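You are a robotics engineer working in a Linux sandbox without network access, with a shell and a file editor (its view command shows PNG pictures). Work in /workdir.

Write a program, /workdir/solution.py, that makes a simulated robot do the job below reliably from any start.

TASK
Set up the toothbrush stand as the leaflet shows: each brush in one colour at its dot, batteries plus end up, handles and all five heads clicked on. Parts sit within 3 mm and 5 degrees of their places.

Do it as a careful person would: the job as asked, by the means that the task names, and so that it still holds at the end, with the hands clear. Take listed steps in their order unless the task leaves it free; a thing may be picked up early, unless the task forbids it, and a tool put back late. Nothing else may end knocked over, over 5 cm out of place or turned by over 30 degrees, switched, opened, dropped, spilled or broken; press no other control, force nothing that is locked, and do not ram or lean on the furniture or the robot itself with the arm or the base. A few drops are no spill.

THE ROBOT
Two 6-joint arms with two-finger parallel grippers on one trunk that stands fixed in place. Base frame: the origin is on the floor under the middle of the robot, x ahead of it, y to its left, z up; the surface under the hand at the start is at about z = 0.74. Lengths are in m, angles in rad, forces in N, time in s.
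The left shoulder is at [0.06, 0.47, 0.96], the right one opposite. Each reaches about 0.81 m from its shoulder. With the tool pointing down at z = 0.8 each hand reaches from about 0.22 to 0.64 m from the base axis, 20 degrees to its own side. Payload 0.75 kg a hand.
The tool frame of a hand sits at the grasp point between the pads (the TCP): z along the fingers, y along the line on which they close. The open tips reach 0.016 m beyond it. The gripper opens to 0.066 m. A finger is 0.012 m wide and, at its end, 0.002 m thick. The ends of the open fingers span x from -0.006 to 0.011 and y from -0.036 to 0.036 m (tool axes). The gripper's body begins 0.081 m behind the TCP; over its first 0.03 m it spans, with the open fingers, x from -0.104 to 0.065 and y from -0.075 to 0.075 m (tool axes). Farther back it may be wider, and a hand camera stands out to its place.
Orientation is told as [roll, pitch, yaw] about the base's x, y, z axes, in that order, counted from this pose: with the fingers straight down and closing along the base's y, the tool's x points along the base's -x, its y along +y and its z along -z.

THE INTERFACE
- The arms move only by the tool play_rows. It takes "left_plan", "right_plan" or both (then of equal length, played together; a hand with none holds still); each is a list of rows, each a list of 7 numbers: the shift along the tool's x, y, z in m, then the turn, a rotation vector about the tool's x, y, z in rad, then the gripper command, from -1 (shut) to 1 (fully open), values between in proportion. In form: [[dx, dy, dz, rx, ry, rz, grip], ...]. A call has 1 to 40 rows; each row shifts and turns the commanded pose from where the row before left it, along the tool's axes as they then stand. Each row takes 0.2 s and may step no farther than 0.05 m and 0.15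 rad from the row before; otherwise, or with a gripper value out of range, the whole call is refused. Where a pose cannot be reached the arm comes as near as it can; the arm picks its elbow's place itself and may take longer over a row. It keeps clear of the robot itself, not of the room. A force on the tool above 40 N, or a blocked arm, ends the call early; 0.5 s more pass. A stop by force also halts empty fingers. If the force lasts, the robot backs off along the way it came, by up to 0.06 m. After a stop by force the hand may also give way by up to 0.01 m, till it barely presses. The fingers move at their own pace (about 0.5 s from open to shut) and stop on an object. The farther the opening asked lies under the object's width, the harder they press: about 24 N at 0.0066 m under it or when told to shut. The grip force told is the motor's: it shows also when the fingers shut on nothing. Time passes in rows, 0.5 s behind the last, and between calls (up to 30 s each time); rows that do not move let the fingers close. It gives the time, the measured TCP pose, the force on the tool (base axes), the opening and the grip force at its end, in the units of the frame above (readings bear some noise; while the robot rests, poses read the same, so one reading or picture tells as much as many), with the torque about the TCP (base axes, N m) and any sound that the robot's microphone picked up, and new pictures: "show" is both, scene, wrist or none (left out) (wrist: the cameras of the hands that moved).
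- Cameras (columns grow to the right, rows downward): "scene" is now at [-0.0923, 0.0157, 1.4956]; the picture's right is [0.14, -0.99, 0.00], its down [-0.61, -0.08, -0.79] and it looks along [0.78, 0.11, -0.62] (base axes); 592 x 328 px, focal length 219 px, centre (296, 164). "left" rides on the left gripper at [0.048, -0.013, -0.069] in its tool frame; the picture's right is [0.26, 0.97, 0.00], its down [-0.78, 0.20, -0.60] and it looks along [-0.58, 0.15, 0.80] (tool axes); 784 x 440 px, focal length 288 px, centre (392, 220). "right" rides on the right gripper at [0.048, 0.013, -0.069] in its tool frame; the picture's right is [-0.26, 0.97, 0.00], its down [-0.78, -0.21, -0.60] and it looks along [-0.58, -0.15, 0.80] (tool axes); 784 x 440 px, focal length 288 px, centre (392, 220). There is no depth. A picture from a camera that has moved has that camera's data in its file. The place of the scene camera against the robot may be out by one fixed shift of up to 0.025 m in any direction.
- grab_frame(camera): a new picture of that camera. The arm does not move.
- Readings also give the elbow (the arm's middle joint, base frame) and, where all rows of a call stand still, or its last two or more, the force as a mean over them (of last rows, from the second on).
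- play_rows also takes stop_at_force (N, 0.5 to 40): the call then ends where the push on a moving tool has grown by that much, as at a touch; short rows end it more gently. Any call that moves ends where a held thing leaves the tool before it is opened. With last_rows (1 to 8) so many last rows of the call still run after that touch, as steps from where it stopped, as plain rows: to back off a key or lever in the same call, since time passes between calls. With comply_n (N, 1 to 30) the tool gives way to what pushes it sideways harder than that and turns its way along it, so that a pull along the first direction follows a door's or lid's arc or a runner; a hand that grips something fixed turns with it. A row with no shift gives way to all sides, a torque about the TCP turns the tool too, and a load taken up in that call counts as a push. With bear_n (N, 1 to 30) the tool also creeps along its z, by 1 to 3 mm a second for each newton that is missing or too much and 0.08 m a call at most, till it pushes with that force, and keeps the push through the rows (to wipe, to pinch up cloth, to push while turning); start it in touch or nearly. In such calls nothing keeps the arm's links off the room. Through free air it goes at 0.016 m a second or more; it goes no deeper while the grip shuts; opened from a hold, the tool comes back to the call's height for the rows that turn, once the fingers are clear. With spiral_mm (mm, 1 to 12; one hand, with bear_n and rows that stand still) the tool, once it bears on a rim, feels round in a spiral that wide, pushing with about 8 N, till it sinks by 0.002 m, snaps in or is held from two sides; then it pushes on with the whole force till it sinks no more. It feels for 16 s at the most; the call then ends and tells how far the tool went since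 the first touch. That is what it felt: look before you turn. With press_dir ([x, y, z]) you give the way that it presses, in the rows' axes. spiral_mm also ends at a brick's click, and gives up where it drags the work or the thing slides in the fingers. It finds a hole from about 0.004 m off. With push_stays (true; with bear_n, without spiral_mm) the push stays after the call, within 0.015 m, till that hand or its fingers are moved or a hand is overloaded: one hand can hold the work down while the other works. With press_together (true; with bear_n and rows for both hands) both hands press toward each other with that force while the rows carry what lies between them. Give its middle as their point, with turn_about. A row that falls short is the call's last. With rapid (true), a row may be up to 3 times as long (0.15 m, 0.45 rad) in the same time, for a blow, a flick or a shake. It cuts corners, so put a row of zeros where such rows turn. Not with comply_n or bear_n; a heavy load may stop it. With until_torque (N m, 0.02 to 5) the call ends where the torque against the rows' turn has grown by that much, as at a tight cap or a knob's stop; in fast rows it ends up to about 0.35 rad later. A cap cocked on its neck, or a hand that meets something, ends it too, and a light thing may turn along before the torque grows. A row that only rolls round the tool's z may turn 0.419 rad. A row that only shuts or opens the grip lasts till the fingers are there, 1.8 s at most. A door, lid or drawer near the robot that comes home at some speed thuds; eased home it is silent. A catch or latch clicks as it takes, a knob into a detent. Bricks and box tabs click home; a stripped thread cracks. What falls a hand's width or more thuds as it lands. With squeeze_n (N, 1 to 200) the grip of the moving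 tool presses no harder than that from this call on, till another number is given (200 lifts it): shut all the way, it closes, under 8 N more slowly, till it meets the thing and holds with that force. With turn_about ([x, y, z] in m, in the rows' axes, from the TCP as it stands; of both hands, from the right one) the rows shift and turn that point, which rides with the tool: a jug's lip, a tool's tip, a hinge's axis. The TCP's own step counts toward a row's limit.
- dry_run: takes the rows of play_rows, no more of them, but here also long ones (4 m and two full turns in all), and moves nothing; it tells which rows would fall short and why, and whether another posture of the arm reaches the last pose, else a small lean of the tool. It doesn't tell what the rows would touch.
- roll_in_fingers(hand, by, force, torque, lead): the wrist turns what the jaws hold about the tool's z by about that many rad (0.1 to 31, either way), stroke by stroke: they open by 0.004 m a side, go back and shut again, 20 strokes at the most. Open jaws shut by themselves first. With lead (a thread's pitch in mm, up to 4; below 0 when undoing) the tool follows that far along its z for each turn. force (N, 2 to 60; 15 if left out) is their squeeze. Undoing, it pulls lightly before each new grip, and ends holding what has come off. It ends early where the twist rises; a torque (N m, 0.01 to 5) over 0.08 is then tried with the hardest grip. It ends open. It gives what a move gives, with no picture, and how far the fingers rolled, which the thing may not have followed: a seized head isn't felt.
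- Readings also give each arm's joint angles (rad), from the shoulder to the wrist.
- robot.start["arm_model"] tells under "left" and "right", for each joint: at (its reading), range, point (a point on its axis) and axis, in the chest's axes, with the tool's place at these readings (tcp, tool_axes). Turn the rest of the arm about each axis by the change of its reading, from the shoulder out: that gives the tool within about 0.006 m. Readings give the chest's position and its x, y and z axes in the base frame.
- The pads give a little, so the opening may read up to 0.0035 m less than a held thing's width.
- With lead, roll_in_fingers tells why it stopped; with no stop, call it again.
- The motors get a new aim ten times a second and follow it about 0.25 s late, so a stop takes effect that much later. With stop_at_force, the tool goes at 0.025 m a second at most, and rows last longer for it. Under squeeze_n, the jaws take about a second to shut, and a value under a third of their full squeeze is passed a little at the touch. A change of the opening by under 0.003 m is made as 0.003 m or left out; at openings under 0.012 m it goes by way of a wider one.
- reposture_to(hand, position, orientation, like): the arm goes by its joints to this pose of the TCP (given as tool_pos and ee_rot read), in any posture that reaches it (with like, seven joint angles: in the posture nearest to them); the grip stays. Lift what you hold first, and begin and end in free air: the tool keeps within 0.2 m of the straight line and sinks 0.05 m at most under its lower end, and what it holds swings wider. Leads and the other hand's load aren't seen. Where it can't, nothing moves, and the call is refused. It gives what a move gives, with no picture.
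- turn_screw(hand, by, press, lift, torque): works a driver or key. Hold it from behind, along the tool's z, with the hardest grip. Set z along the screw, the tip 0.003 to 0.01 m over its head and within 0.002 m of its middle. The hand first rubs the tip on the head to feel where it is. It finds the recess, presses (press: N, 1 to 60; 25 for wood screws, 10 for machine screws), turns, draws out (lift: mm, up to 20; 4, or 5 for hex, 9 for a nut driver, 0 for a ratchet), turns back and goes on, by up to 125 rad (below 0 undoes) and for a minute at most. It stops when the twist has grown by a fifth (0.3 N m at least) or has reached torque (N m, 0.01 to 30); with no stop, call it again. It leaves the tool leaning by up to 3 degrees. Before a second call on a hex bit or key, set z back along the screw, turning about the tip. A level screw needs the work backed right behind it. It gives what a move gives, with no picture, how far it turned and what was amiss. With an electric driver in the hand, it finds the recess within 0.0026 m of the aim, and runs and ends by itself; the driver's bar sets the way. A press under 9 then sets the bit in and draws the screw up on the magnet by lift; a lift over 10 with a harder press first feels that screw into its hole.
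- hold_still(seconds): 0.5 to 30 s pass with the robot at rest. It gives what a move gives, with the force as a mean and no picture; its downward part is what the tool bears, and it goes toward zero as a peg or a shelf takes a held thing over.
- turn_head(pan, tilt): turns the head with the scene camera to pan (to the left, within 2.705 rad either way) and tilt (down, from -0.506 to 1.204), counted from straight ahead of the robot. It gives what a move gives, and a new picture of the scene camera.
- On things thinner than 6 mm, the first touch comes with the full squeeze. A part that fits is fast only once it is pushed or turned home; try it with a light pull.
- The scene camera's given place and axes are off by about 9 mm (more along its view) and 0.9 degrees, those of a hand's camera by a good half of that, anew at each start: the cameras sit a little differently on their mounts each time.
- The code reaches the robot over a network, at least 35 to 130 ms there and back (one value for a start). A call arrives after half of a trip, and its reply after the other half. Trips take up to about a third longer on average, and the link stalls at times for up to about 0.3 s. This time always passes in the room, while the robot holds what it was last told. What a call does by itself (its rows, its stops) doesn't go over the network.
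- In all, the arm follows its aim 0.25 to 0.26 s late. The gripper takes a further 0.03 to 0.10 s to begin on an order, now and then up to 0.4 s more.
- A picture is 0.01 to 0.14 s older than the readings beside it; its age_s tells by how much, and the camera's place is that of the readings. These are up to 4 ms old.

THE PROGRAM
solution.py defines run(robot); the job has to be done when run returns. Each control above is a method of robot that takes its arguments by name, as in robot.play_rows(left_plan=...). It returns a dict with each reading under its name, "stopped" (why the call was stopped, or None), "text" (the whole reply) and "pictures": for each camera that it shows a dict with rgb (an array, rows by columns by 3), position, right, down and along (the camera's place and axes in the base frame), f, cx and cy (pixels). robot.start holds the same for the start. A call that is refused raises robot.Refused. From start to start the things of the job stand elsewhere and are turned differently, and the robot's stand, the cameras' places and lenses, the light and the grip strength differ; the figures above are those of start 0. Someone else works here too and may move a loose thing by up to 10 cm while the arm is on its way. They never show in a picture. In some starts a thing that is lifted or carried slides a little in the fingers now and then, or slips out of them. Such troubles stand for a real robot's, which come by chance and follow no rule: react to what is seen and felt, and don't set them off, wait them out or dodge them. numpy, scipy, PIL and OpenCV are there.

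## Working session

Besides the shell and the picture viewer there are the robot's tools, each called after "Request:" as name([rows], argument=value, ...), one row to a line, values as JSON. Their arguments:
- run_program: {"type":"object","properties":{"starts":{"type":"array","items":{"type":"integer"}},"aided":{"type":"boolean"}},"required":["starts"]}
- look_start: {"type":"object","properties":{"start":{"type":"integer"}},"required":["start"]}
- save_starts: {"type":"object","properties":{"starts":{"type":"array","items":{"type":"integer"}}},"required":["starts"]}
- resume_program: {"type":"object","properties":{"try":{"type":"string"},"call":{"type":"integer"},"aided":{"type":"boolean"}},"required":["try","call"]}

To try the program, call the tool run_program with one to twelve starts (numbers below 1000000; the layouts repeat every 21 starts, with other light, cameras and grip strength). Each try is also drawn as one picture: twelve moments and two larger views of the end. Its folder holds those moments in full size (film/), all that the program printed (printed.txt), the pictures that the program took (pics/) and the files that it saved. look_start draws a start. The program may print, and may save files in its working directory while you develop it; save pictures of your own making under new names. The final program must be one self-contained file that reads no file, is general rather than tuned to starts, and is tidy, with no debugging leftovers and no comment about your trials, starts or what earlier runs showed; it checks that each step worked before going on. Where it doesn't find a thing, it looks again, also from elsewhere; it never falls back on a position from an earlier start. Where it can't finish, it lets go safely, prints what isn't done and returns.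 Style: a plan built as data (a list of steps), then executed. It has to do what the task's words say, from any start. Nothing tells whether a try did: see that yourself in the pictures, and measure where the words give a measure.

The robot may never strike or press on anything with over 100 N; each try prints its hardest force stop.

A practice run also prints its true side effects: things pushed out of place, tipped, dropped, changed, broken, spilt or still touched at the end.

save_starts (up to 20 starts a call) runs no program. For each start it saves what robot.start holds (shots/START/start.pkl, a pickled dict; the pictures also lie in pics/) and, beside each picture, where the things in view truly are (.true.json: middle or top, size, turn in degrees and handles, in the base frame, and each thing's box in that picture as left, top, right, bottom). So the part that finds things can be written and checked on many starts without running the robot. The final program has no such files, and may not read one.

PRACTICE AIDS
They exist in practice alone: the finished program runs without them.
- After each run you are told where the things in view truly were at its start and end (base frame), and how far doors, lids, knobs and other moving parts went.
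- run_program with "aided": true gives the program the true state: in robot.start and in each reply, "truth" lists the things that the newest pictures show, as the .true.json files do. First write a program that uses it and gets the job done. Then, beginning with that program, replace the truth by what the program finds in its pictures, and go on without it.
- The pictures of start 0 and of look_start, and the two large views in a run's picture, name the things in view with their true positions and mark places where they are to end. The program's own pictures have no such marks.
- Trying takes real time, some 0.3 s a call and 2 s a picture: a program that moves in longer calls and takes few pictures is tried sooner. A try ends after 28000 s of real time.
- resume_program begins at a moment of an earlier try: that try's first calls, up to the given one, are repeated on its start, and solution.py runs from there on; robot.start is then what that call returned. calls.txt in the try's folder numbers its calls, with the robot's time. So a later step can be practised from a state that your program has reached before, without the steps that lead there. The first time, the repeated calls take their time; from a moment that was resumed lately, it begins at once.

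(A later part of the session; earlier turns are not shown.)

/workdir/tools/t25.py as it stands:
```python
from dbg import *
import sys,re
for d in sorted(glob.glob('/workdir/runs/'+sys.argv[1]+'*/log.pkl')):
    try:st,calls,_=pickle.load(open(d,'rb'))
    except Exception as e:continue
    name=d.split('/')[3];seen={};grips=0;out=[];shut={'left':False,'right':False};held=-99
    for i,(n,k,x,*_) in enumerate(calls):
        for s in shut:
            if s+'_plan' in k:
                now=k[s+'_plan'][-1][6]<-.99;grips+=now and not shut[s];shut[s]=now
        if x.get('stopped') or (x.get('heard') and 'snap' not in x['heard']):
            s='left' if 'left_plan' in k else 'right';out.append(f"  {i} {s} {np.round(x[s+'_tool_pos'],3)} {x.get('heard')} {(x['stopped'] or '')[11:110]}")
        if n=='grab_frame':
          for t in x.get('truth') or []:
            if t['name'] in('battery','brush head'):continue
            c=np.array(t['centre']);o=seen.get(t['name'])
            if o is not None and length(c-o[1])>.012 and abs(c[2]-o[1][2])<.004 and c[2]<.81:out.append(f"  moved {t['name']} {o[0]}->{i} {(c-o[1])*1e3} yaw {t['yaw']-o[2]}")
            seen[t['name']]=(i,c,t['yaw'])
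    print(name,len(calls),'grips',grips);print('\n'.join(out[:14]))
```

Request:
run_program(starts=[42,44,46,48,50,51,53,54,55,57,58,59], aided=true)

```text
start 42: the program ran to its end; ended at 2503 s after 1296 calls; force stops 0; side effects: none; picture: runs/029_start42/film.png
truly, at the start (base frame, m): toothbrush stand middle [0.578, -0.061, 0.759], turned -89.0 degrees; blue battery case middle [0.443, 0.003, 0.762], turned -178.0 degrees; battery middle [0.528, 0.441, 0.765], turned 96.0 degrees; blue marker ring middle [0.397, -0.451, 0.764], turned 83.0 degrees; pink battery case middle [0.42, 0.117, 0.762], turned 39.0 degrees; battery middle [0.379, 0.188, 0.765], turned -35.0 degrees; pink marker ring middle [0.411, -0.34, 0.764], turned 83.0 degrees; green battery case middle [0.42, 0.18, 0.762], turned 6.0 degrees; battery middle [0.377, 0.35, 0.765], turned -138.0 degrees; green marker ring middle [0.404, -0.396, 0.764], turned 83.0 degrees; dust hood middle [0.684, -0.254, 0.782], turned 73.0 degrees; rinsing cup middle [0.428, -0.13, 0.781], turned -119.0 degrees; toothpaste tube middle [0.653, -0.434, 0.801], turned -97.0 degrees; blue brush handle middle [0.664, 0.204, 0.8], turned -85.0 degrees; pink brush handle middle [0.654, 0.315, 0.8], turned -85.0 degrees; green brush handle middle [0.659, 0.26, 0.8], turned -85.0 degrees
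truly, at the end (base frame, m): toothbrush stand middle [0.482, -0.087, 0.759], turned -118.0 degrees; pink battery case middle [0.503, -0.047, 0.772], turned -64.0 degrees; pink marker ring middle [0.503, -0.047, 0.872], turned 152.0 degrees; green battery case middle [0.477, -0.096, 0.772], turned 80.0 degrees; green marker ring middle [0.478, -0.096, 0.872], turned 58.0 degrees; dust hood middle [0.448, -0.15, 0.804], turned 62.0 degrees; rinsing cup middle [0.413, -0.216, 0.801], turned 149.0 degrees; toothpaste tube middle [0.556, 0.051, 0.817], turned -120.0 degrees; blue brush handle middle [0.529, 0.002, 0.84], turned -119.0 degrees; pink brush handle middle [0.503, -0.047, 0.84], turned -117.0 degrees; green brush handle middle [0.477, -0.096, 0.84], turned -118.0 degrees; brush head middle [0.476, -0.095, 0.912], turned -117.0 degrees; brush head middle [0.502, -0.046, 0.912], turned -117.0 degrees; brush head middle [0.527, 0.002, 0.912], turned -118.0 degrees; peg board middle [0.438, -0.398, 0.752], turned -97.0 degrees
END call 1296 t2503 cpu175  3a 4a 5a 10a 15aa 17d 18at

start 44: the program ran to its end; ended at 4133 s after 2201 calls; force stops 2, the hardest at 44 N; side effects: tb head1 is still touched; tb head1 does not stay where it was left; picture: runs/029_start44/film.png
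truly, at the start (base frame, m): toothbrush stand middle [0.533, 0.236, 0.759], turned -91.0 degrees; blue battery case middle [0.7, 0.397, 0.762], turned 162.0 degrees; battery middle [0.487, 0.656, 0.765], turned 27.0 degrees; blue marker ring middle [0.392, -0.198, 0.764], turned 93.0 degrees; pink battery case middle [0.416, 0.373, 0.762], turned 43.0 degrees; battery middle [0.666, 0.231, 0.765], turned -161.0 degrees; pink marker ring middle [0.386, -0.086, 0.764], turned 93.0 degrees; battery middle [0.66, 0.186, 0.765], turned -25.0 degrees; green marker ring middle [0.389, -0.142, 0.764], turned 93.0 degrees; dust hood middle [0.569, -0.011, 0.782], turned -142.0 degrees; rinsing cup middle [0.325, 0.228, 0.781], turned -55.0 degrees; toothpaste tube middle [0.47, 0.001, 0.801], turned 95.0 degrees; blue brush handle middle [0.557, 0.473, 0.8], turned -89.0 degrees; pink brush handle middle [0.556, 0.585, 0.8], turned -89.0 degrees; green brush handle middle [0.557, 0.529, 0.8], turned -89.0 degrees; brush head middle [0.439, -0.059, 0.788], turned -87.0 degrees
truly, at the end (base frame, m): toothbrush stand middle [0.352, 0.031, 0.759], turned -146.0 degrees; blue battery case middle [0.454, 0.079, 0.79], turned 31.0 degrees; blue marker ring middle [0.454, 0.079, 0.89], turned -114.0 degrees; pink marker ring middle [0.39, 0.057, 0.872], turned 113.0 degrees; green marker ring middle [0.345, 0.026, 0.872], turned 79.0 degrees; dust hood middle [0.569, -0.011, 0.782], turned -142.0 degrees; rinsing cup middle [0.325, 0.228, 0.781], turned -55.0 degrees; toothpaste tube middle [0.303, 0.717, 0.801], turned 0.0 degrees; blue brush handle middle [0.454, 0.079, 0.858], turned -150.0 degrees; pink brush handle middle [0.39, 0.057, 0.84], turned -146.0 degrees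; green brush handle middle [0.345, 0.026, 0.84], turned -146.0 degrees; brush head middle [0.449, 0.364, 0.747], turned 99.0 degrees; brush head middle [0.39, 0.057, 0.932], turned -144.0 degrees; brush head middle [0.472, -0.36, 0.776], turned -147.0 degrees; brush head middle [0.33, -0.281, 0.776], turned -90.0 degrees; brush head middle [0.27, -0.282, 0.776], turned -69.0 degrees
CAPPED
END call 2201 t4133 cpu368  0a 8t 10a 12aanannnanaannnaa<head did not go in><head is not where it was>aaaaanannaa<head did not go in>aannaaannnaaa<head did not go in>nannanaaaaaa<head did not go in>aaanaaaaa<head did not go in>

start 46: the program ran to its end; ended at 2346 s after 1199 calls; force stops 0; side effects: none; picture: runs/029_start46/film.png
truly, at the start (base frame, m): toothbrush stand middle [0.499, 0.173, 0.759], turned -174.0 degrees; blue battery case middle [0.537, 0.369, 0.762], turned 90.0 degrees; battery middle [0.654, 0.368, 0.765], turned -26.0 degrees; blue marker ring middle [0.371, -0.137, 0.764], turned 111.0 degrees; pink battery case middle [0.575, 0.319, 0.762], turned 17.0 degrees; battery middle [0.467, 0.323, 0.765], turned -81.0 degrees; pink marker ring middle [0.331, -0.032, 0.764], turned 111.0 degrees; green battery case middle [0.382, 0.423, 0.762], turned 15.0 degrees; battery middle [0.72, 0.31, 0.765], turned 79.0 degrees; green marker ring middle [0.351, -0.085, 0.764], turned 111.0 degrees; dust hood middle [0.484, -0.238, 0.782], turned -1.0 degrees; rinsing cup middle [0.611, -0.012, 0.781], turned 97.0 degrees; toothpaste tube middle [0.51, -0.103, 0.801], turned 36.0 degrees; blue brush handle middle [0.494, 0.541, 0.8], turned -55.0 degrees; pink brush handle middle [0.429, 0.632, 0.8], turned -55.0 degrees; green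 brush handle middle [0.461, 0.587, 0.8], turned -55.0 degrees
truly, at the end (base frame, m): toothbrush stand middle [0.375, 0.116, 0.759], turned 153.0 degrees; dust hood middle [0.312, 0.149, 0.804], turned -27.0 degrees; rinsing cup middle [0.245, 0.184, 0.801], turned 150.0 degrees; toothpaste tube middle [0.514, 0.043, 0.817], turned 153.0 degrees; blue brush handle middle [0.465, 0.07, 0.84], turned 152.0 degrees; pink brush handle middle [0.415, 0.095, 0.84], turned 153.0 degrees; green brush handle middle [0.367, 0.12, 0.84], turned 152.0 degrees; brush head middle [0.465, 0.071, 0.912], turned 153.0 degrees; brush head middle [0.416, 0.097, 0.912], turned 153.0 degrees; brush head middle [0.367, 0.121, 0.912], turned 153.0 degrees; brush head middle [0.415, -0.101, 0.788], turned -69.0 degrees; handle board middle [0.419, 0.554, 0.749], turned -55.0 degrees
Not done: head at the hood socket: the right hand cannot get to where it is needed
END call 1199 t2346 cpu207  5<fingers did not get round the battery> 6a 15<right hand cannot get to where it is nee><right hand cannot get to where it is nee><right hand cannot get to where it is nee><right hand cannot get to where it is nee><right hand cannot get to where it is nee><right hand cannot get to where it is nee> 18t

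start 48: the program ran to its end; ended at 2109 s after 1145 calls; force stops 0; side effects: none; picture: runs/029_start48/film.png
truly, at the start (base frame, m): toothbrush stand middle [0.509, -0.055, 0.759], turned 168.0 degrees; blue battery case middle [0.426, 0.277, 0.762], turned 30.0 degrees; battery middle [0.71, 0.466, 0.765], turned -93.0 degrees; blue marker ring middle [0.434, -0.336, 0.764], turned 101.0 degrees; pink battery case middle [0.433, 0.417, 0.762], turned 156.0 degrees; battery middle [0.601, 0.081, 0.765], turned 170.0 degrees; pink marker ring middle [0.413, -0.226, 0.764], turned 101.0 degrees; green battery case middle [0.502, 0.211, 0.762], turned -23.0 degrees; battery middle [0.519, 0.072, 0.765], turned 119.0 degrees; green marker ring middle [0.423, -0.281, 0.764], turned 101.0 degrees; dust hood middle [0.645, -0.371, 0.782], turned -5.0 degrees; rinsing cup middle [0.695, -0.234, 0.781], turned 174.0 degrees; toothpaste tube middle [0.622, -0.261, 0.801], turned -105.0 degrees; blue brush handle middle [0.63, 0.313, 0.8], turned -98.0 degrees; pink brush handle middle [0.645, 0.424, 0.8], turned -98.0 degrees; green brush handle middle [0.638, 0.368, 0.8], turned -98.0 degrees
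truly, at the end (base frame, m): toothbrush stand middle [0.389, -0.059, 0.759], turned 166.0 degrees; blue battery case middle [0.486, -0.083, 0.772], turned -124.0 degrees; pink battery case middle [0.433, -0.069, 0.772], turned -15.0 degrees; green battery case middle [0.38, -0.056, 0.772], turned -175.0 degrees; dust hood middle [0.319, -0.041, 0.804], turned -12.0 degrees; rinsing cup middle [0.247, -0.024, 0.801], turned -59.0 degrees; toothpaste tube middle [0.542, -0.095, 0.817], turned 165.0 degrees; blue brush handle middle [0.486, -0.083, 0.84], turned 166.0 degrees; pink brush handle middle [0.433, -0.069, 0.84], turned 168.0 degrees; green brush handle middle [0.38, -0.056, 0.84], turned 167.0 degrees; brush head middle [0.38, -0.055, 0.912], turned 166.0 degrees; brush head middle [0.433, -0.067, 0.912], turned 166.0 degrees; brush head middle [0.487, -0.081, 0.912], turned 166.0 degrees; peg board middle [0.447, -0.277, 0.752], turned -81.0 degrees; handle board middle [0.574, 0.377, 0.749], turned -97.0 degrees
END call 1145 t2109 cpu164 <right hand was stopped: stopped in row 6> 3a 7a 8a

start 50: the program ran to its end; ended at 4457 s after 2201 calls; force stops 0; side effects: tb cup is still touched; tb hood is still touched; picture: runs/029_start50/film.png
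truly, at the start (base frame, m): toothbrush stand middle [0.491, 0.064, 0.759], turned -3.0 degrees; blue battery case middle [0.573, 0.57, 0.762], turned 96.0 degrees; battery middle [0.332, 0.197, 0.765], turned 51.0 degrees; blue marker ring middle [0.453, -0.311, 0.764], turned 125.0 degrees; pink battery case middle [0.676, 0.351, 0.762], turned -120.0 degrees; battery middle [0.373, 0.515, 0.765], turned -153.0 degrees; pink marker ring middle [0.388, -0.22, 0.764], turned 125.0 degrees; green battery case middle [0.701, 0.26, 0.762], turned -179.0 degrees; battery middle [0.689, 0.406, 0.765], turned -116.0 degrees; green marker ring middle [0.42, -0.266, 0.764], turned 125.0 degrees; dust hood middle [0.633, -0.278, 0.782], turned -121.0 degrees; rinsing cup middle [0.411, -0.079, 0.781], turned -2.0 degrees; toothpaste tube middle [0.597, -0.065, 0.801], turned 19.0 degrees; blue brush handle middle [0.6, 0.318, 0.8], turned -75.0 degrees; pink brush handle middle [0.57, 0.426, 0.8], turned -75.0 degrees; green brush handle middle [0.585, 0.372, 0.8], turned -75.0 degrees
truly, at the end (base frame, m): toothbrush stand middle [0.415, 0.045, 0.759], turned 0.0 degrees; blue battery case middle [0.316, 0.046, 0.772], turned 102.0 degrees; blue marker ring middle [0.316, 0.046, 0.872], turned 180.0 degrees; pink battery case middle [0.371, 0.045, 0.772], turned -122.0 degrees; green battery case middle [0.426, 0.045, 0.772], turned 179.0 degrees; dust hood middle [0.488, 0.043, 0.809], turned 0.0 degrees; rinsing cup middle [0.561, 0.043, 0.838], turned 28.0 degrees; toothpaste tube middle [0.259, 0.046, 0.817], turned 0.0 degrees; blue brush handle middle [0.316, 0.046, 0.84], turned -2.0 degrees; pink brush handle middle [0.371, 0.046, 0.84], turned -2.0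 degrees; green brush handle middle [0.426, 0.045, 0.841], turned 1.0 degrees; brush head middle [0.316, 0.044, 0.912], turned 0.0 degrees; brush head middle [0.371, 0.044, 0.912], turned 0.0 degrees; brush head middle [0.426, 0.044, 0.914], turned 2.0 degrees; brush head middle [0.488, 0.058, 0.798], turned -2.0 degrees; brush head middle [0.488, 0.028, 0.798], turned 1.0 degrees
CAPPED
END call 2201 t4457 cpu338  4a 15<fingers did not get round the head> 19aaaaaaaa<cup did not go in>aaaaaaaa<cup did not go in>aaaaaaaa<cup did not go in>aaaaaaaa<cup did not go in>a

start 51: the program ran to its end; ended at 2665 s after 1357 calls; force stops 0; side effects: none; picture: runs/029_start51/film.png
truly, at the start (base frame, m): toothbrush stand middle [0.449, 0.206, 0.759], turned -146.0 degrees; blue battery case middle [0.67, 0.622, 0.762], turned -133.0 degrees; battery middle [0.429, 0.694, 0.765], turned -136.0 degrees; blue marker ring middle [0.521, -0.194, 0.764], turned 96.0 degrees; pink battery case middle [0.649, 0.416, 0.762], turned -50.0 degrees; battery middle [0.689, 0.477, 0.765], turned 155.0 degrees; pink marker ring middle [0.51, -0.083, 0.764], turned 96.0 degrees; green battery case middle [0.395, 0.45, 0.762], turned -46.0 degrees; battery middle [0.666, 0.206, 0.765], turned -161.0 degrees; green marker ring middle [0.515, -0.138, 0.764], turned 96.0 degrees; dust hood middle [0.314, -0.118, 0.782], turned 109.0 degrees; rinsing cup middle [0.699, -0.059, 0.781], turned -164.0 degrees; toothpaste tube middle [0.437, -0.014, 0.801], turned 99.0 degrees; blue brush handle middle [0.587, 0.471, 0.8], turned -88.0 degrees; pink brush handle middle [0.583, 0.583, 0.8], turned -88.0 degrees; green brush handle middle [0.585, 0.527, 0.8],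 turned -88.0 degrees
truly, at the end (base frame, m): toothbrush stand middle [0.371, 0.032, 0.759], turned -157.0 degrees; blue marker ring middle [0.464, 0.071, 0.872], turned 69.0 degrees; pink marker ring middle [0.413, 0.049, 0.872], turned 69.0 degrees; green marker ring middle [0.362, 0.027, 0.872], turned 100.0 degrees; dust hood middle [0.305, 0.002, 0.804], turned -157.0 degrees; rinsing cup middle [0.699, -0.059, 0.781], turned -164.0 degrees; toothpaste tube middle [0.515, 0.094, 0.817], turned -158.0 degrees; blue brush handle middle [0.464, 0.071, 0.84], turned -156.0 degrees; pink brush handle middle [0.413, 0.05, 0.84], turned -162.0 degrees; green brush handle middle [0.362, 0.027, 0.84], turned -157.0 degrees; brush head middle [0.362, 0.029, 0.912], turned -157.0 degrees; brush head middle [0.413, 0.051, 0.912], turned -156.0 degrees; brush head middle [0.463, 0.073, 0.912], turned -154.0 degrees; handle board middle [0.527, 0.525, 0.749], turned -88.0 degrees
Not done: cup at the cup socket: no way to bring the cup to its place
END call 1357 t2665 cpu225  2a 5d 10aaana 13<right hand cannot get to where it is nee> 17aaaa 18t 19<ay to bring the cup to its place>

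start 53: the program ran to its end; ended at 2030 s after 1103 calls; force stops 0; side effects: none; picture: runs/029_start53/film.png
truly, at the start (base frame, m): toothbrush stand middle [0.408, -0.005, 0.759], turned -128.0 degrees; blue battery case middle [0.426, 0.327, 0.762], turned 10.0 degrees; battery middle [0.59, 0.171, 0.765], turned -175.0 degrees; blue marker ring middle [0.393, -0.358, 0.764], turned 90.0 degrees; pink battery case middle [0.654, 0.172, 0.762], turned 133.0 degrees; battery middle [0.653, 0.065, 0.765], turned 36.0 degrees; pink marker ring middle [0.393, -0.246, 0.764], turned 90.0 degrees; green battery case middle [0.421, 0.283, 0.762], turned -91.0 degrees; battery middle [0.716, 0.218, 0.765], turned 52.0 degrees; green marker ring middle [0.393, -0.302, 0.764], turned 90.0 degrees; dust hood middle [0.587, -0.286, 0.782], turned 108.0 degrees; rinsing cup middle [0.638, 0.004, 0.781], turned 95.0 degrees; toothpaste tube middle [0.661, -0.21, 0.801], turned -22.0 degrees; blue brush handle middle [0.633, 0.282, 0.8], turned -73.0 degrees; pink brush handle middle [0.601, 0.39, 0.8], turned -73.0 degrees; green brush handle middle [0.617, 0.336, 0.8], turned -73.0 degrees
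truly, at the end (base frame, m): toothbrush stand middle [0.408, -0.005, 0.759], turned -128.0 degrees; blue battery case middle [0.469, 0.075, 0.772], turned -134.0 degrees; pink battery case middle [0.436, 0.031, 0.772], turned 34.0 degrees; green battery case middle [0.401, -0.012, 0.772], turned 140.0 degrees; green marker ring middle [0.401, -0.012, 0.872], turned 155.0 degrees; dust hood middle [0.364, -0.062, 0.804], turned -127.0 degrees; rinsing cup middle [0.318, -0.12, 0.801], turned 108.0 degrees; toothpaste tube middle [0.505, 0.12, 0.817], turned -128.0 degrees; blue brush handle middle [0.469, 0.075, 0.84], turned -132.0 degrees; pink brush handle middle [0.436, 0.031, 0.84], turned -128.0 degrees; green brush handle middle [0.401, -0.012, 0.84], turned -127.0 degrees; brush head middle [0.4, -0.011, 0.912], turned -128.0 degrees; brush head middle [0.434, 0.032, 0.912], turned -128.0 degrees; brush head middle [0.468, 0.076, 0.912], turned -127.0 degrees; peg board middle [0.423, -0.302, 0.752], turned -90.0 degrees; handle board middle [0.56, 0.32, 0.749], turned -73.0 degrees
END call 1103 t2030 cpu140  9nnna 10a

start 54: the program ran to its end; ended at 2492 s after 1304 calls; force stops 0; side effects: none; picture: runs/029_start54/film.png
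truly, at the start (base frame, m): toothbrush stand middle [0.489, -0.046, 0.759], turned 176.0 degrees; blue battery case middle [0.555, 0.276, 0.762], turned 172.0 degrees; battery middle [0.281, 0.088, 0.765], turned -14.0 degrees; blue marker ring middle [0.385, -0.367, 0.764], turned 68.0 degrees; pink battery case middle [0.381, 0.144, 0.762], turned -53.0 degrees; battery middle [0.662, 0.141, 0.765], turned 179.0 degrees; pink marker ring middle [0.427, -0.263, 0.764], turned 68.0 degrees; green battery case middle [0.662, 0.293, 0.762], turned 162.0 degrees; battery middle [0.393, 0.24, 0.765], turned 76.0 degrees; green marker ring middle [0.406, -0.315, 0.764], turned 68.0 degrees; dust hood middle [0.584, -0.396, 0.782], turned 72.0 degrees; rinsing cup middle [0.792, -0.272, 0.781], turned 51.0 degrees; toothpaste tube middle [0.695, -0.166, 0.801], turned -176.0 degrees; blue brush handle middle [0.598, 0.324, 0.8], turned -85.0 degrees; pink brush handle middle [0.588, 0.436, 0.8], turned -85.0 degrees; green brush handle middle [0.593, 0.38, 0.8], turned -85.0 degrees
truly, at the end (base frame, m): toothbrush stand middle [0.406, -0.099, 0.759], turned 173.0 degrees; blue battery case middle [0.506, -0.112, 0.772], turned 173.0 degrees; battery middle [0.317, 0.078, 0.747], turned 112.0 degrees; pink battery case middle [0.451, -0.104, 0.772], turned 172.0 degrees; green battery case middle [0.397, -0.097, 0.772], turned 41.0 degrees; dust hood middle [0.335, -0.089, 0.804], turned 172.0 degrees; rinsing cup middle [0.261, -0.081, 0.801], turned -142.0 degrees; toothpaste tube middle [0.562, -0.118, 0.817], turned 170.0 degrees; blue brush handle middle [0.506, -0.112, 0.84], turned 172.0 degrees; pink brush handle middle [0.451, -0.104, 0.84], turned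 173.0 degrees; green brush handle middle [0.397, -0.097, 0.84], turned 172.0 degrees; brush head middle [0.397, -0.096, 0.912], turned 173.0 degrees; brush head middle [0.451, -0.103, 0.912], turned 173.0 degrees; brush head middle [0.506, -0.11, 0.912], turned 173.0 degrees; peg board middle [0.434, -0.325, 0.752], turned -114.0 degrees; handle board middle [0.535, 0.375, 0.749], turned -85.0 degrees
Not done: battery at the green socket: the right hand was sent out of its reach
END call 1304 t2492 cpu180  3<battery has slid too far in the fingers><battery is not where it was>a 5<right hand was sent out of its reach><right hand was sent out of its reach><right hand was sent out of its reach><right hand was sent out of its reach><right hand was sent out of its reach><right hand was sent out of its reach> 7a 8t 17a 18na

start 55: the program ran to its end; ended at 2681 s after 1357 calls; force stops 0; side effects: none; picture: runs/029_start55/film.png
truly, at the start (base frame, m): toothbrush stand middle [0.522, 0.109, 0.759], turned -4.0 degrees; blue battery case middle [0.718, 0.239, 0.762], turned -1.0 degrees; battery middle [0.595, 0.25, 0.765], turned 149.0 degrees; blue marker ring middle [0.601, -0.221, 0.764], turned 120.0 degrees; pink battery case middle [0.666, 0.416, 0.762], turned -49.0 degrees; battery middle [0.621, 0.29, 0.765], turned -92.0 degrees; pink marker ring middle [0.546, -0.124, 0.764], turned 120.0 degrees; green battery case middle [0.419, 0.287, 0.762], turned 165.0 degrees; battery middle [0.301, 0.266, 0.765], turned 74.0 degrees; green marker ring middle [0.573, -0.172, 0.764], turned 120.0 degrees; dust hood middle [0.467, -0.419, 0.782], turned -17.0 degrees; rinsing cup middle [0.365, -0.101, 0.781], turned -29.0 degrees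; toothpaste tube middle [0.436, -0.18, 0.801], turned 66.0 degrees; blue brush handle middle [0.589, 0.393, 0.8], turned -92.0 degrees; pink brush handle middle [0.592, 0.505, 0.8], turned -92.0 degrees; green brush handle middle [0.591, 0.449, 0.8], turned -92.0 degrees
truly, at the end (base frame, m): toothbrush stand middle [0.407, 0.04, 0.759], turned 11.0 degrees; dust hood middle [0.478, 0.053, 0.804], turned -169.0 degrees; rinsing cup middle [0.55, 0.068, 0.801], turned 19.0 degrees; toothpaste tube middle [0.252, 0.01, 0.817], turned 11.0 degrees; blue brush handle middle [0.308, 0.021, 0.84], turned 10.0 degrees; pink brush handle middle [0.362, 0.031, 0.84], turned 12.0 degrees; green brush handle middle [0.416, 0.041, 0.841], turned 1.0 degrees; brush head middle [0.362, 0.03, 0.912], turned 11.0 degrees; brush head middle [0.467, -0.311, 0.747], turned 154.0 degrees; brush head middle [0.308, 0.02, 0.912], turned 12.0 degrees; brush head middle [0.416, 0.04, 0.914], turned 2.0 degrees; handle board middle [0.528, 0.451, 0.749], turned -91.0 degrees
Not done: head at the hood socket: no way to bring the head to its place
END call 1357 t2681 cpu199 <left hand was stopped: stopped in row 26> 13<head has slid too far in the fingers><head is not where it was> 16<ay to bring the head to its place> 17<hood has slid too far in the fingers>aaaaaaaa<hood did not go in><right hand cannot get to where it is nee> 18d

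start 57: the program ran to its end; ended at 2735 s after 1393 calls; force stops 1, the hardest at 40 N; side effects: none; picture: runs/029_start57/film.png
truly, at the start (base frame, m): toothbrush stand middle [0.41, 0.133, 0.759], turned 119.0 degrees; blue battery case middle [0.725, 0.258, 0.762], turned -78.0 degrees; battery middle [0.284, 0.363, 0.765], turned -84.0 degrees; blue marker ring middle [0.445, -0.277, 0.764], turned 127.0 degrees; pink battery case middle [0.689, 0.204, 0.762], turned 60.0 degrees; battery middle [0.591, 0.207, 0.765], turned -136.0 degrees; pink marker ring middle [0.378, -0.187, 0.764], turned 127.0 degrees; green battery case middle [0.589, 0.306, 0.762], turned 162.0 degrees; battery middle [0.639, 0.233, 0.765], turned -171.0 degrees; green marker ring middle [0.411, -0.232, 0.764], turned 127.0 degrees; dust hood middle [0.595, -0.303, 0.782], turned -141.0 degrees; rinsing cup middle [0.612, 0.141, 0.781], turned -3.0 degrees; toothpaste tube middle [0.617, -0.139, 0.801], turned -63.0 degrees; blue brush handle middle [0.633, 0.415, 0.8], turned -94.0 degrees; pink brush handle middle [0.642, 0.527, 0.8], turned -94.0 degrees; green brush handle middle [0.637, 0.471, 0.8], turned -94.0 degrees
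truly, at the end (base frame, m): toothbrush stand middle [0.427, 0.039, 0.759], turned 126.0 degrees; blue marker ring middle [0.486, -0.041, 0.872], turned 70.0 degrees; dust hood middle [0.386, 0.098, 0.804], turned -54.0 degrees; rinsing cup middle [0.342, 0.158, 0.801], turned 38.0 degrees; toothpaste tube middle [0.345, 0.013, 0.765], turned -75.0 degrees; blue brush handle middle [0.486, -0.041, 0.84], turned 123.0 degrees; pink brush handle middle [0.453, 0.003, 0.84], turned 126.0 degrees; green brush handle middle [0.421, 0.047, 0.84], turned 124.0 degrees; brush head middle [0.487, -0.04, 0.912], turned 125.0 degrees; brush head middle [0.455, 0.004, 0.912], turned 128.0 degrees; brush head middle [0.422, 0.048, 0.912], turned 126.0 degrees; brush head middle [0.203, -0.11, 0.747], turned -60.0 degrees; brush head middle [0.5, -0.267, 0.788], turned -52.0 degrees; handle board middle [0.577, 0.474, 0.749], turned -94.0 degrees
Not done: head at the hood socket: the right hand cannot get to where it is needed
Not done: head at the hood socket: the head was not found
Not done: tube at the tube socket: no way to bring the tube to its place
END call 1393 t2735 cpu312  1aa 5d 6t 8d 13<fingers did not get round the head> 15<right hand cannot get to where it is nee><right hand cannot get to where it is nee><right hand cannot get to where it is nee><right hand cannot get to where it is nee><right hand cannot get to where it is nee><right hand cannot get to where it is nee> 16<head is not where it was><head was not found> 18<right hand was stopped: stopped in row 8><right hand was stopped: stopped in row 3><tube is not where it was><ay to bring the tube to its place> 19<left hand was stopped: stopped in row 15><cup is not where it was>

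start 58: the program ran to its end; ended at 2722 s after 1460 calls; force stops 0; side effects: tb right tipped; picture: runs/029_start58/film.png
truly, at the start (base frame, m): toothbrush stand middle [0.505, -0.038, 0.759], turned 180.0 degrees; blue battery case middle [0.637, 0.065, 0.762], turned -81.0 degrees; battery middle [0.384, 0.053, 0.765], turned 12.0 degrees; blue marker ring middle [0.508, -0.321, 0.764], turned 97.0 degrees; pink battery case middle [0.552, 0.497, 0.762], turned -110.0 degrees; battery middle [0.733, 0.31, 0.765], turned 115.0 degrees; pink marker ring middle [0.494, -0.21, 0.764], turned 97.0 degrees; green battery case middle [0.434, 0.157, 0.762], turned -105.0 degrees; battery middle [0.43, 0.508, 0.765], turned 161.0 degrees; green marker ring middle [0.501, -0.265, 0.764], turned 97.0 degrees; dust hood middle [0.709, -0.253, 0.782], turned -140.0 degrees; rinsing cup middle [0.657, -0.133, 0.781], turned -172.0 degrees; toothpaste tube middle [0.6, -0.417, 0.801], turned 93.0 degrees; blue brush handle middle [0.524, 0.301, 0.8], turned -98.0 degrees; pink brush handle middle [0.541, 0.412, 0.8], turned -98.0 degrees; green brush handle middle [0.533, 0.356, 0.8], turned -98.0 degrees
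truly, at the end (base frame, m): toothbrush stand middle [0.391, -0.039, 0.759], turned -156.0 degrees; blue battery case middle [0.482, 0.002, 0.772], turned -141.0 degrees; pink battery case middle [0.431, -0.02, 0.773], turned 158.0 degrees; pink marker ring middle [0.41, 0.0, 0.874], turned 125.0 degrees; green battery case middle [0.382, -0.043, 0.772], turned 93.0 degrees; green marker ring middle [0.382, -0.044, 0.873], turned 1.0 degrees; dust hood middle [0.325, -0.068, 0.804], turned 23.0 degrees; rinsing cup middle [0.258, -0.099, 0.801], turned -8.0 degrees; toothpaste tube middle [0.242, 0.257, 0.801], turned 162.0 degrees; blue brush handle middle [0.483, 0.004, 0.84], turned -159.0 degrees; pink brush handle middle [0.418, -0.008, 0.844], turned -141.0 degrees; green brush handle middle [0.382, -0.044, 0.841], turned -149.0 degrees; brush head middle [0.463, -0.024, 0.901], turned 58.0 degrees; brush head middle [0.406, -0.237, 0.747], turned -43.0 degrees; brush head middle [0.508, -0.053, 0.843], turned 10.0 degrees; brush head middle [0.53, -0.069, 0.813], turned -29.0 degrees
Not done: head at the blue socket: the peg board was not found
Not done: head at the pink socket: no way to bring the head to its place
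Not done: head at the green socket: no way to bring the head to its place
Not done: head at the hood socket: no way to bring the head to its place
Not done: head at the hood socket: no way to bring the head to its place
Not done: tube at the tube socket: the stand was not found
END call 1460 t2722 cpu224  0aa 2<fingers did not get round the green case>a 3a 4a 12<right hand cannot get to where it is nee><peg board is not where it was><peg board was not found> 13<head is not where it was><ay to bring the head to its place> 14<ay to bring the head to its place> 15<ay to bring the head to its place> 16<ay to bring the head to its place> 18<tube has slid too far in the fingers><tube is not where it was><stand is not where it was><stand was not found><stand is not where it was><stand was not found>

start 59: the program ran to its end; ended at 2155 s after 1133 calls; force stops 0; side effects: none; picture: runs/029_start59/film.png
truly, at the start (base frame, m): toothbrush stand middle [0.476, 0.063, 0.759], turned 15.0 degrees; blue battery case middle [0.663, 0.44, 0.762], turned 19.0 degrees; battery middle [0.638, 0.327, 0.765], turned -121.0 degrees; blue marker ring middle [0.5, -0.226, 0.764], turned 82.0 degrees; pink battery case middle [0.638, 0.212, 0.762], turned -162.0 degrees; battery middle [0.6, 0.289, 0.765], turned 99.0 degrees; pink marker ring middle [0.514, -0.115, 0.764], turned 82.0 degrees; green battery case middle [0.367, 0.314, 0.762], turned -7.0 degrees; battery middle [0.322, 0.322, 0.765], turned -138.0 degrees; green marker ring middle [0.507, -0.17, 0.764], turned 82.0 degrees; dust hood middle [0.723, -0.123, 0.782], turned -29.0 degrees; rinsing cup middle [0.523, -0.351, 0.781], turned 145.0 degrees; toothpaste tube middle [0.352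, -0.079, 0.801], turned 64.0 degrees; blue brush handle middle [0.561, 0.397, 0.8], turned -94.0 degrees; pink brush handle middle [0.569, 0.509, 0.8], turned -94.0 degrees; green brush handle middle [0.565, 0.453, 0.8], turned -94.0 degrees
truly, at the end (base frame, m): toothbrush stand middle [0.401, 0.047, 0.759], turned 17.0 degrees; blue battery case middle [0.304, 0.019, 0.772], turned 32.0 degrees; pink battery case middle [0.357, 0.035, 0.772], turned -143.0 degrees; green battery case middle [0.411, 0.051, 0.772], turned 1.0 degrees; dust hood middle [0.47, 0.068, 0.804], turned 17.0 degrees; rinsing cup middle [0.54, 0.089, 0.801], turned -130.0 degrees; toothpaste tube middle [0.251, 0.003, 0.817], turned 17.0 degrees; blue brush handle middle [0.304, 0.019, 0.84], turned 15.0 degrees; pink brush handle middle [0.357, 0.035, 0.84], turned 18.0 degrees; green brush handle middle [0.411, 0.051, 0.84], turned 17.0 degrees; brush head middle [0.358, 0.033, 0.912], turned 18.0 degrees; brush head middle [0.411, 0.049, 0.912], turned 16.0 degrees; brush head middle [0.305, 0.017, 0.912], turned 16.0 degrees; handle board middle [0.507, 0.458, 0.749], turned -94.0 degrees
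END call 1133 t2155 cpu168  9a 18ad
```

```bash
cd /workdir; for s in 46 57 58 51 55; do echo == $s; grep -B7 -m1 "cannot get to" runs/029_start$s/trace.txt | cut -c1-170; done; cd tools;  python t25.py 029 | grep -v "moved.*\(stand\|case\)" | cut -c1-170
```

```text
== 46
 miss [-1.24 -0.25 -0.02] [-0.  -0.3 -0.1]
  [863]stand stand m0.98/0.97 n126 [-0.5  0.1 -0.9] [-0.   0.  -0.1]
  [863]base head m0.91/0.91 n99 [ 1.1 -1.   1.3] [0.2 0.2 0. ]
 sits head 0.91 0.91 [ 1.28 -1.13  1.35]
TRUE brush head [-55.2  -0.2  -0.1] yaw 0.0 tilt 0 stand [0.375, 0.116] 153.0
MARK 15 864
STEP head hood head [('right', 1.7, 24, 10)] call 864 t1640 cpu173
TROUBLE Trouble('the right hand cannot get to where it is needed') 867
== 57
  [902]side head m0.81/0.81 n36 [ 0.4  1.2 -1.7] [-0.3  0.  -0. ]
 miss [-0.18 -0.97  1.72] [ 0.2 -0.2  0.2]
  [905]stand stand m0.96/0.97 n76 [-1.5 -0.1  0.2] [-0.  0. -0.]
  [905]base head m0.93/0.93 n107 [-0.4 -0.2  0.7] [0.4 0.  0. ]
 sits head 0.93 0.93 [-0.37 -0.41  0.72]
MARK 15 906
STEP head hood head [('right', 1.9, 32, 10)] call 906 t1724 cpu164
TROUBLE Trouble('the right hand cannot get to where it is needed') 910
== 58
  [893]pre head m0.66/0.66 n94 [-0.   0.1  0.6] [-0.  -0.2 -0. ]
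  [897]pre head m0.77/0.77 n99 [-0.  -0.5  0.5] [0.1 0.  0. ]
 at [ 0.48  0.16 -0.01]
 grip [-0.1  0.3 -0.5  1.6  0.5 -0.3] 10.2 30.5
 lift [3.0, 1.0, -4.9] [-3.26 -2.2  -6.68]
  [901]held head m0.21/0.21 n101 [-3.9  1.4  3.7] [ 0.3  3.1 -0.2]
  [901]slip head m0.57/0.57 n95 [-12.    2.5   2.5] [ -2.  -19.4   0.4]
TROUBLE Trouble('the right hand cannot get to where it is needed') 903
== 51
  [899]board peg board m0.72/0.83 n341 [-0.9  0.4 -0.5] [-0.  -0.1 -0.4]
  [899]pre head m0.74/0.75 n105 [-0.  -1.1  1.6] [-0.5 -0.1 -0. ]
  [903]pre head m0.69/0.68 n158 [ 0.5 -0.5  0.5] [-0.4 -0.1 -0. ]
 at [1.25 1.23 0.35]
 grip [  0.8   0.7  -1.1   8.   -2.6 -14.4] 10.5 33.2
 lift [4.4, 1.8, -3.0] [-0.4   0.17  1.64]
  [907]held head m0.66/0.66 n75 [ 0.5  1.9 -4. ] [-1.7 -4.3  0.7]
TROUBLE Trouble('the right hand cannot get to where it is needed') 909
== 55
  [1179]held hood m0.51/0.51 n136 [ 0.4  0.2 -0.3] [0.2 0.1 0.1]
  [1179]stand stand m0.45/0.45 n20 [ 0.2 -0.1  0. ] [ 0. -0. -0.]
 miss [  0.42  -1.32 -70.17] [-0.4 -0.5  0.5]
TROUBLE Trouble('the hood did not go in') 1180
  [1183]held hood m0.32/0.32 n133 [ 0.8  0.  -0.5] [ 0.3  0.3 -0.1]
  [1183]slip hood m0.33/0.33 n124 [ 4.6 -1.1 -3.7] [ 0.   2.7 -2.2]
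  [1183]slip hood m0.49/0.49 n162 [ -0.2   0.  -89.6] [ 2.7 96.2 -1.4]
TROUBLE Trouble('the right hand cannot get to where it is needed') 1184
029_start42 1296 grips 24
029_start44 2201 grips 24
  850 left [0.43 0.08 0.92] None row 4 (left hand): the force on the tool passed its limit at 40 N (the readings are from after the 
  929 left [0.43 0.08 0.92] None row 4 (left hand): the force on the tool passed its limit at 44 N (the readings are from after the 
029_start46 1199 grips 26
029_start48 1145 grips 22
  115 right [ 0.41 -0.06  0.79] None row 6 (right hand): the held thing left the tool; the commanded pose is now the measured one
029_start50 2201 grips 27
  1524 left [0.56 0.04 0.84] pop 
029_start51 1357 grips 26
029_start53 1103 grips 21
029_start54 1304 grips 24
029_start55 1357 grips 26
  111 left [0.32 0.03 0.79] None row 26 (left hand): the held thing left the tool; the commanded pose is now the measured one
  996 right [0.47 0.06 0.94] pop 
029_start57 1393 grips 22
  1251 right [ 0.3  -0.03  0.8 ] None row 8 (right hand): the held thing left the tool; the commanded pose is now the measured one
  1261 right [ 0.23 -0.13  0.78] None row 3 (right hand): the held thing left the tool; the commanded pose is now the measured one
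  1304 left [0.33 0.15 0.84] None row 15 (left hand): the force on the tool passed its limit at 40 N (the readings are from after the
029_start58 1460 grips 23
  902 right [ 0.46 -0.04  0.95] pop, pop 
029_start59 1133 grips 24
```

```bash
cd /workdir; wc -l src/*; ls runs | tail -15; cat src/70_grasps.py
```

```text
   111 src/10_geometry.py
   186 src/20_shapes.py
   114 src/30_arm.py
   331 src/40_vision.py
   330 src/50_hand.py
   145 src/60_world.py
   363 src/65_eyes.py
   137 src/70_grasps.py
    46 src/75_plan.py
   149 src/78_slide.py
   498 src/80_work.py
   226 src/90_job.py
  2636 total
028_start30
028_start35
028_start7
029_start42
029_start44
029_start46
029_start48
029_start50
029_start51
029_start53
029_start54
029_start55
029_start57
029_start58
029_start59


# ---------------------------------------------------------- choosing grasps

PINCH = np.array([3.7, 0, 10]) * MM
FINGERTIP = np.array([3.7, 0, 15.7]) * MM
TILTS = np.array([-45, -30, -15, 0, 8, 16, 24, 32, 40, 48, 56]) * DEG
AZIMUTHS = np.arange(0, 360, 11.25) * DEG
JAW_MARGIN = 5 * MM


@dataclass
class Grip:
    """Where to pinch a part, in mm and degrees.

    Flats take the tool at an azimuth, which repeats with a period.  A grip that is
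    askew by up to some angle, and short of the part's axis, only serves to fetch it.
    """
    height: float
    width: float
    azimuth: float = None
    period: float = 180
    askew: float = 0
    short: float = 0


# The grips of each kind, best first.
GRIPS = {"case": [Grip(30, 26)],
         "battery": [Grip(47, 14.3), Grip(30, 14.3)],
         "handle": [Grip(68, 24)],
         "ring": [Grip(7.7, 21.6)],
         "head": [Grip(22, 13, 22.5, 45), Grip(36, 9.7), Grip(48, 7.8)],
         "hood": [Grip(70, 40, 90), Grip(74, 56, 90, askew=34, short=12)],
         "tube": [Grip(98, 10, 0), Grip(32, 26, 22.5, 45)],
         "cup": [Grip(64, 55.9), Grip(74, 56.8)]}
RELAY = {"head": 3.0, "ring": 1.0, "tube": 0.1}
SQUEEZE = {"hood": 12, "tube": 10, "cup": 10}


@dataclass
class Move:
    """One hand takes a part by a grasp (the tool in the part's frame) to a pose."""
    hand: Hand
    grasp: np.ndarray
    grip: Grip
    goal: np.ndarray
    cost: float

    @property
    def width(self):
        return self.grip.width * MM


def stand_off(part, grasp):
    """How far the tool backs out along its fingers to be well clear of the part."""
    skin = localise(grasp, part.shape.skin)
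    between = np.abs(skin[:, 0] - PINCH[0]) < 0.03
    return 0.028 - skin[between, 2].min(initial=0)


class Grasps:
    """Rates all ways to hold a part, by hand, grip, tilt and azimuth."""

    def __init__(self, place, part):
        self.place, self.part, self.grips = place, part, GRIPS[part.kind]
        self.tools = np.array([[[
            level(0, 0, 0, azimuth) @ tool_pose((-grip.short * MM, 0, grip.height * MM), 0, tilt)
            @ frame(-PINCH) for azimuth in AZIMUTHS] for tilt in TILTS] for grip in self.grips])
        self.own = np.zeros(self.tools.shape[:3])
        for number, grip in enumerate(self.grips):
            gaps = place.clearance(self.tools[number].reshape(-1, 4, 4),
                                   gripper_balls(grip.width * MM), [part.at(np.eye(4))], table=False)
            fits = gaps.reshape(len(TILTS), -1) > -1.5 * MM
            awkward = 0.3 * number + ((TILTS - 16 * DEG) / (50 * DEG)) ** 2 + 0.5 * (TILTS < 0)
            self.own[number] = awkward[:, None]
            if grip.azimuth is not None:
                skew = np.abs(wrap(AZIMUTHS / DEG - grip.azimuth, grip.period))
                fits &= skew < grip.askew + 1
                self.own[number] += skew / 30
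            if part.kind in ("ring", "head", "cup"):
                self.own[number] += 1.5 * ramp(TILTS, 30 * DEG, 50 * DEG)[:, None]
            self.own[number][~fits] = np.inf

    def costs(self, pose, things, exact=False):
        """What it costs to have the part in a pose, for every way to hold it."""
        costs = np.full((2, *self.own.shape), np.inf)
        things = [thing for thing in things
                  if length(thing.middle - pose[:3, 3]) < thing.shape.radius + 0.3]
        for side, hand in enumerate(self.place.hands):
            for number, grip in enumerate(self.grips):
                tools = pose @ self.tools[number]
                leeway = np.minimum(hand.arm.leeway(tools.reshape(-1, 4, 4)),
                                    hand.arm.leeway(shifted(tools, Z * 0.04).reshape(-1, 4, 4)))
                leeway = leeway.reshape(tools.shape[:2])
                live = (leeway > 0.03) & np.isfinite(self.own[number])
                if not live.any() or (exact and grip.askew):
                    continue
                tools, balls = tools[live], gripper_balls(grip.width * MM + 2 * JAW_MARGIN)
                gaps = self.place.clearance(tools, balls, things)
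                for shift in [*(Z * np.array([[0.02], [0.045], [0.075]])),
                              *(-tools[:, :3, 2] * np.array([[[0.02]], [[0.045]]]))]:
                    free = gaps > 0
                    gaps[free] = np.minimum(gaps[free], self.place.clearance(
                        shifted(tools, shift)[free], balls, things))
                cost = (2.5 * ramp(gaps, 12 * MM, 0) ** 2 + 1.5 * ramp(leeway[live], 0.3, 0) ** 2
                        + self.own[number][live])
                costs[side, number][live] = np.where(gaps > 0.5 * MM, cost, np.inf)
        return costs

    def join(self, starts, ends, goal, turns):
        """The cheapest move between two cost tables, the goal turned by any of some steps."""
        totals = np.array([starts + np.roll(ends, -steps, axis=-1) for steps in turns])
        choice, side, *way = np.unravel_index(totals.argmin(), totals.shape)
        return Move(self.place.hands[side], self.tools[tuple(way)], self.grips[way[0]],
                    goal @ level(0, 0, 0, AZIMUTHS[turns[choice]]), totals.min())

    def turns(self):
        """The azimuth steps by which the part may be turned without a difference."""
        count = len(AZIMUTHS)
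        return (range(count) if self.part.kind in ROUND
                else (0, count // 2) if self.part.kind == "hood" else (0,))

    def plan(self, goal, spots):
        """The moves that bring the part to a goal: directly, or by way of one of the spots."""
        things, anyhow = self.place.things(self.part), range(len(AZIMUTHS))
        starts, ends = self.costs(self.part.pose, things), self.costs(goal, things, True)
        best = [self.join(starts, ends, goal, self.turns())]
        for spot in spots if best[0].cost > 4 else ():
            middles = self.costs(spot, things)
            for steps in (0,) if self.part.kind in ROUND else anyhow:
                there = np.roll(middles, -steps, axis=-1)
                moves = [self.join(starts, there, spot @ level(0, 0, 0, AZIMUTHS[steps]),
                                   anyhow if self.part.kind in ROUND else (0,)),
                         self.join(there, ends, goal, self.turns())]
                if sum(move.cost for move in moves) + 1 < sum(move.cost for move in best):
                    best = moves
        return best
```

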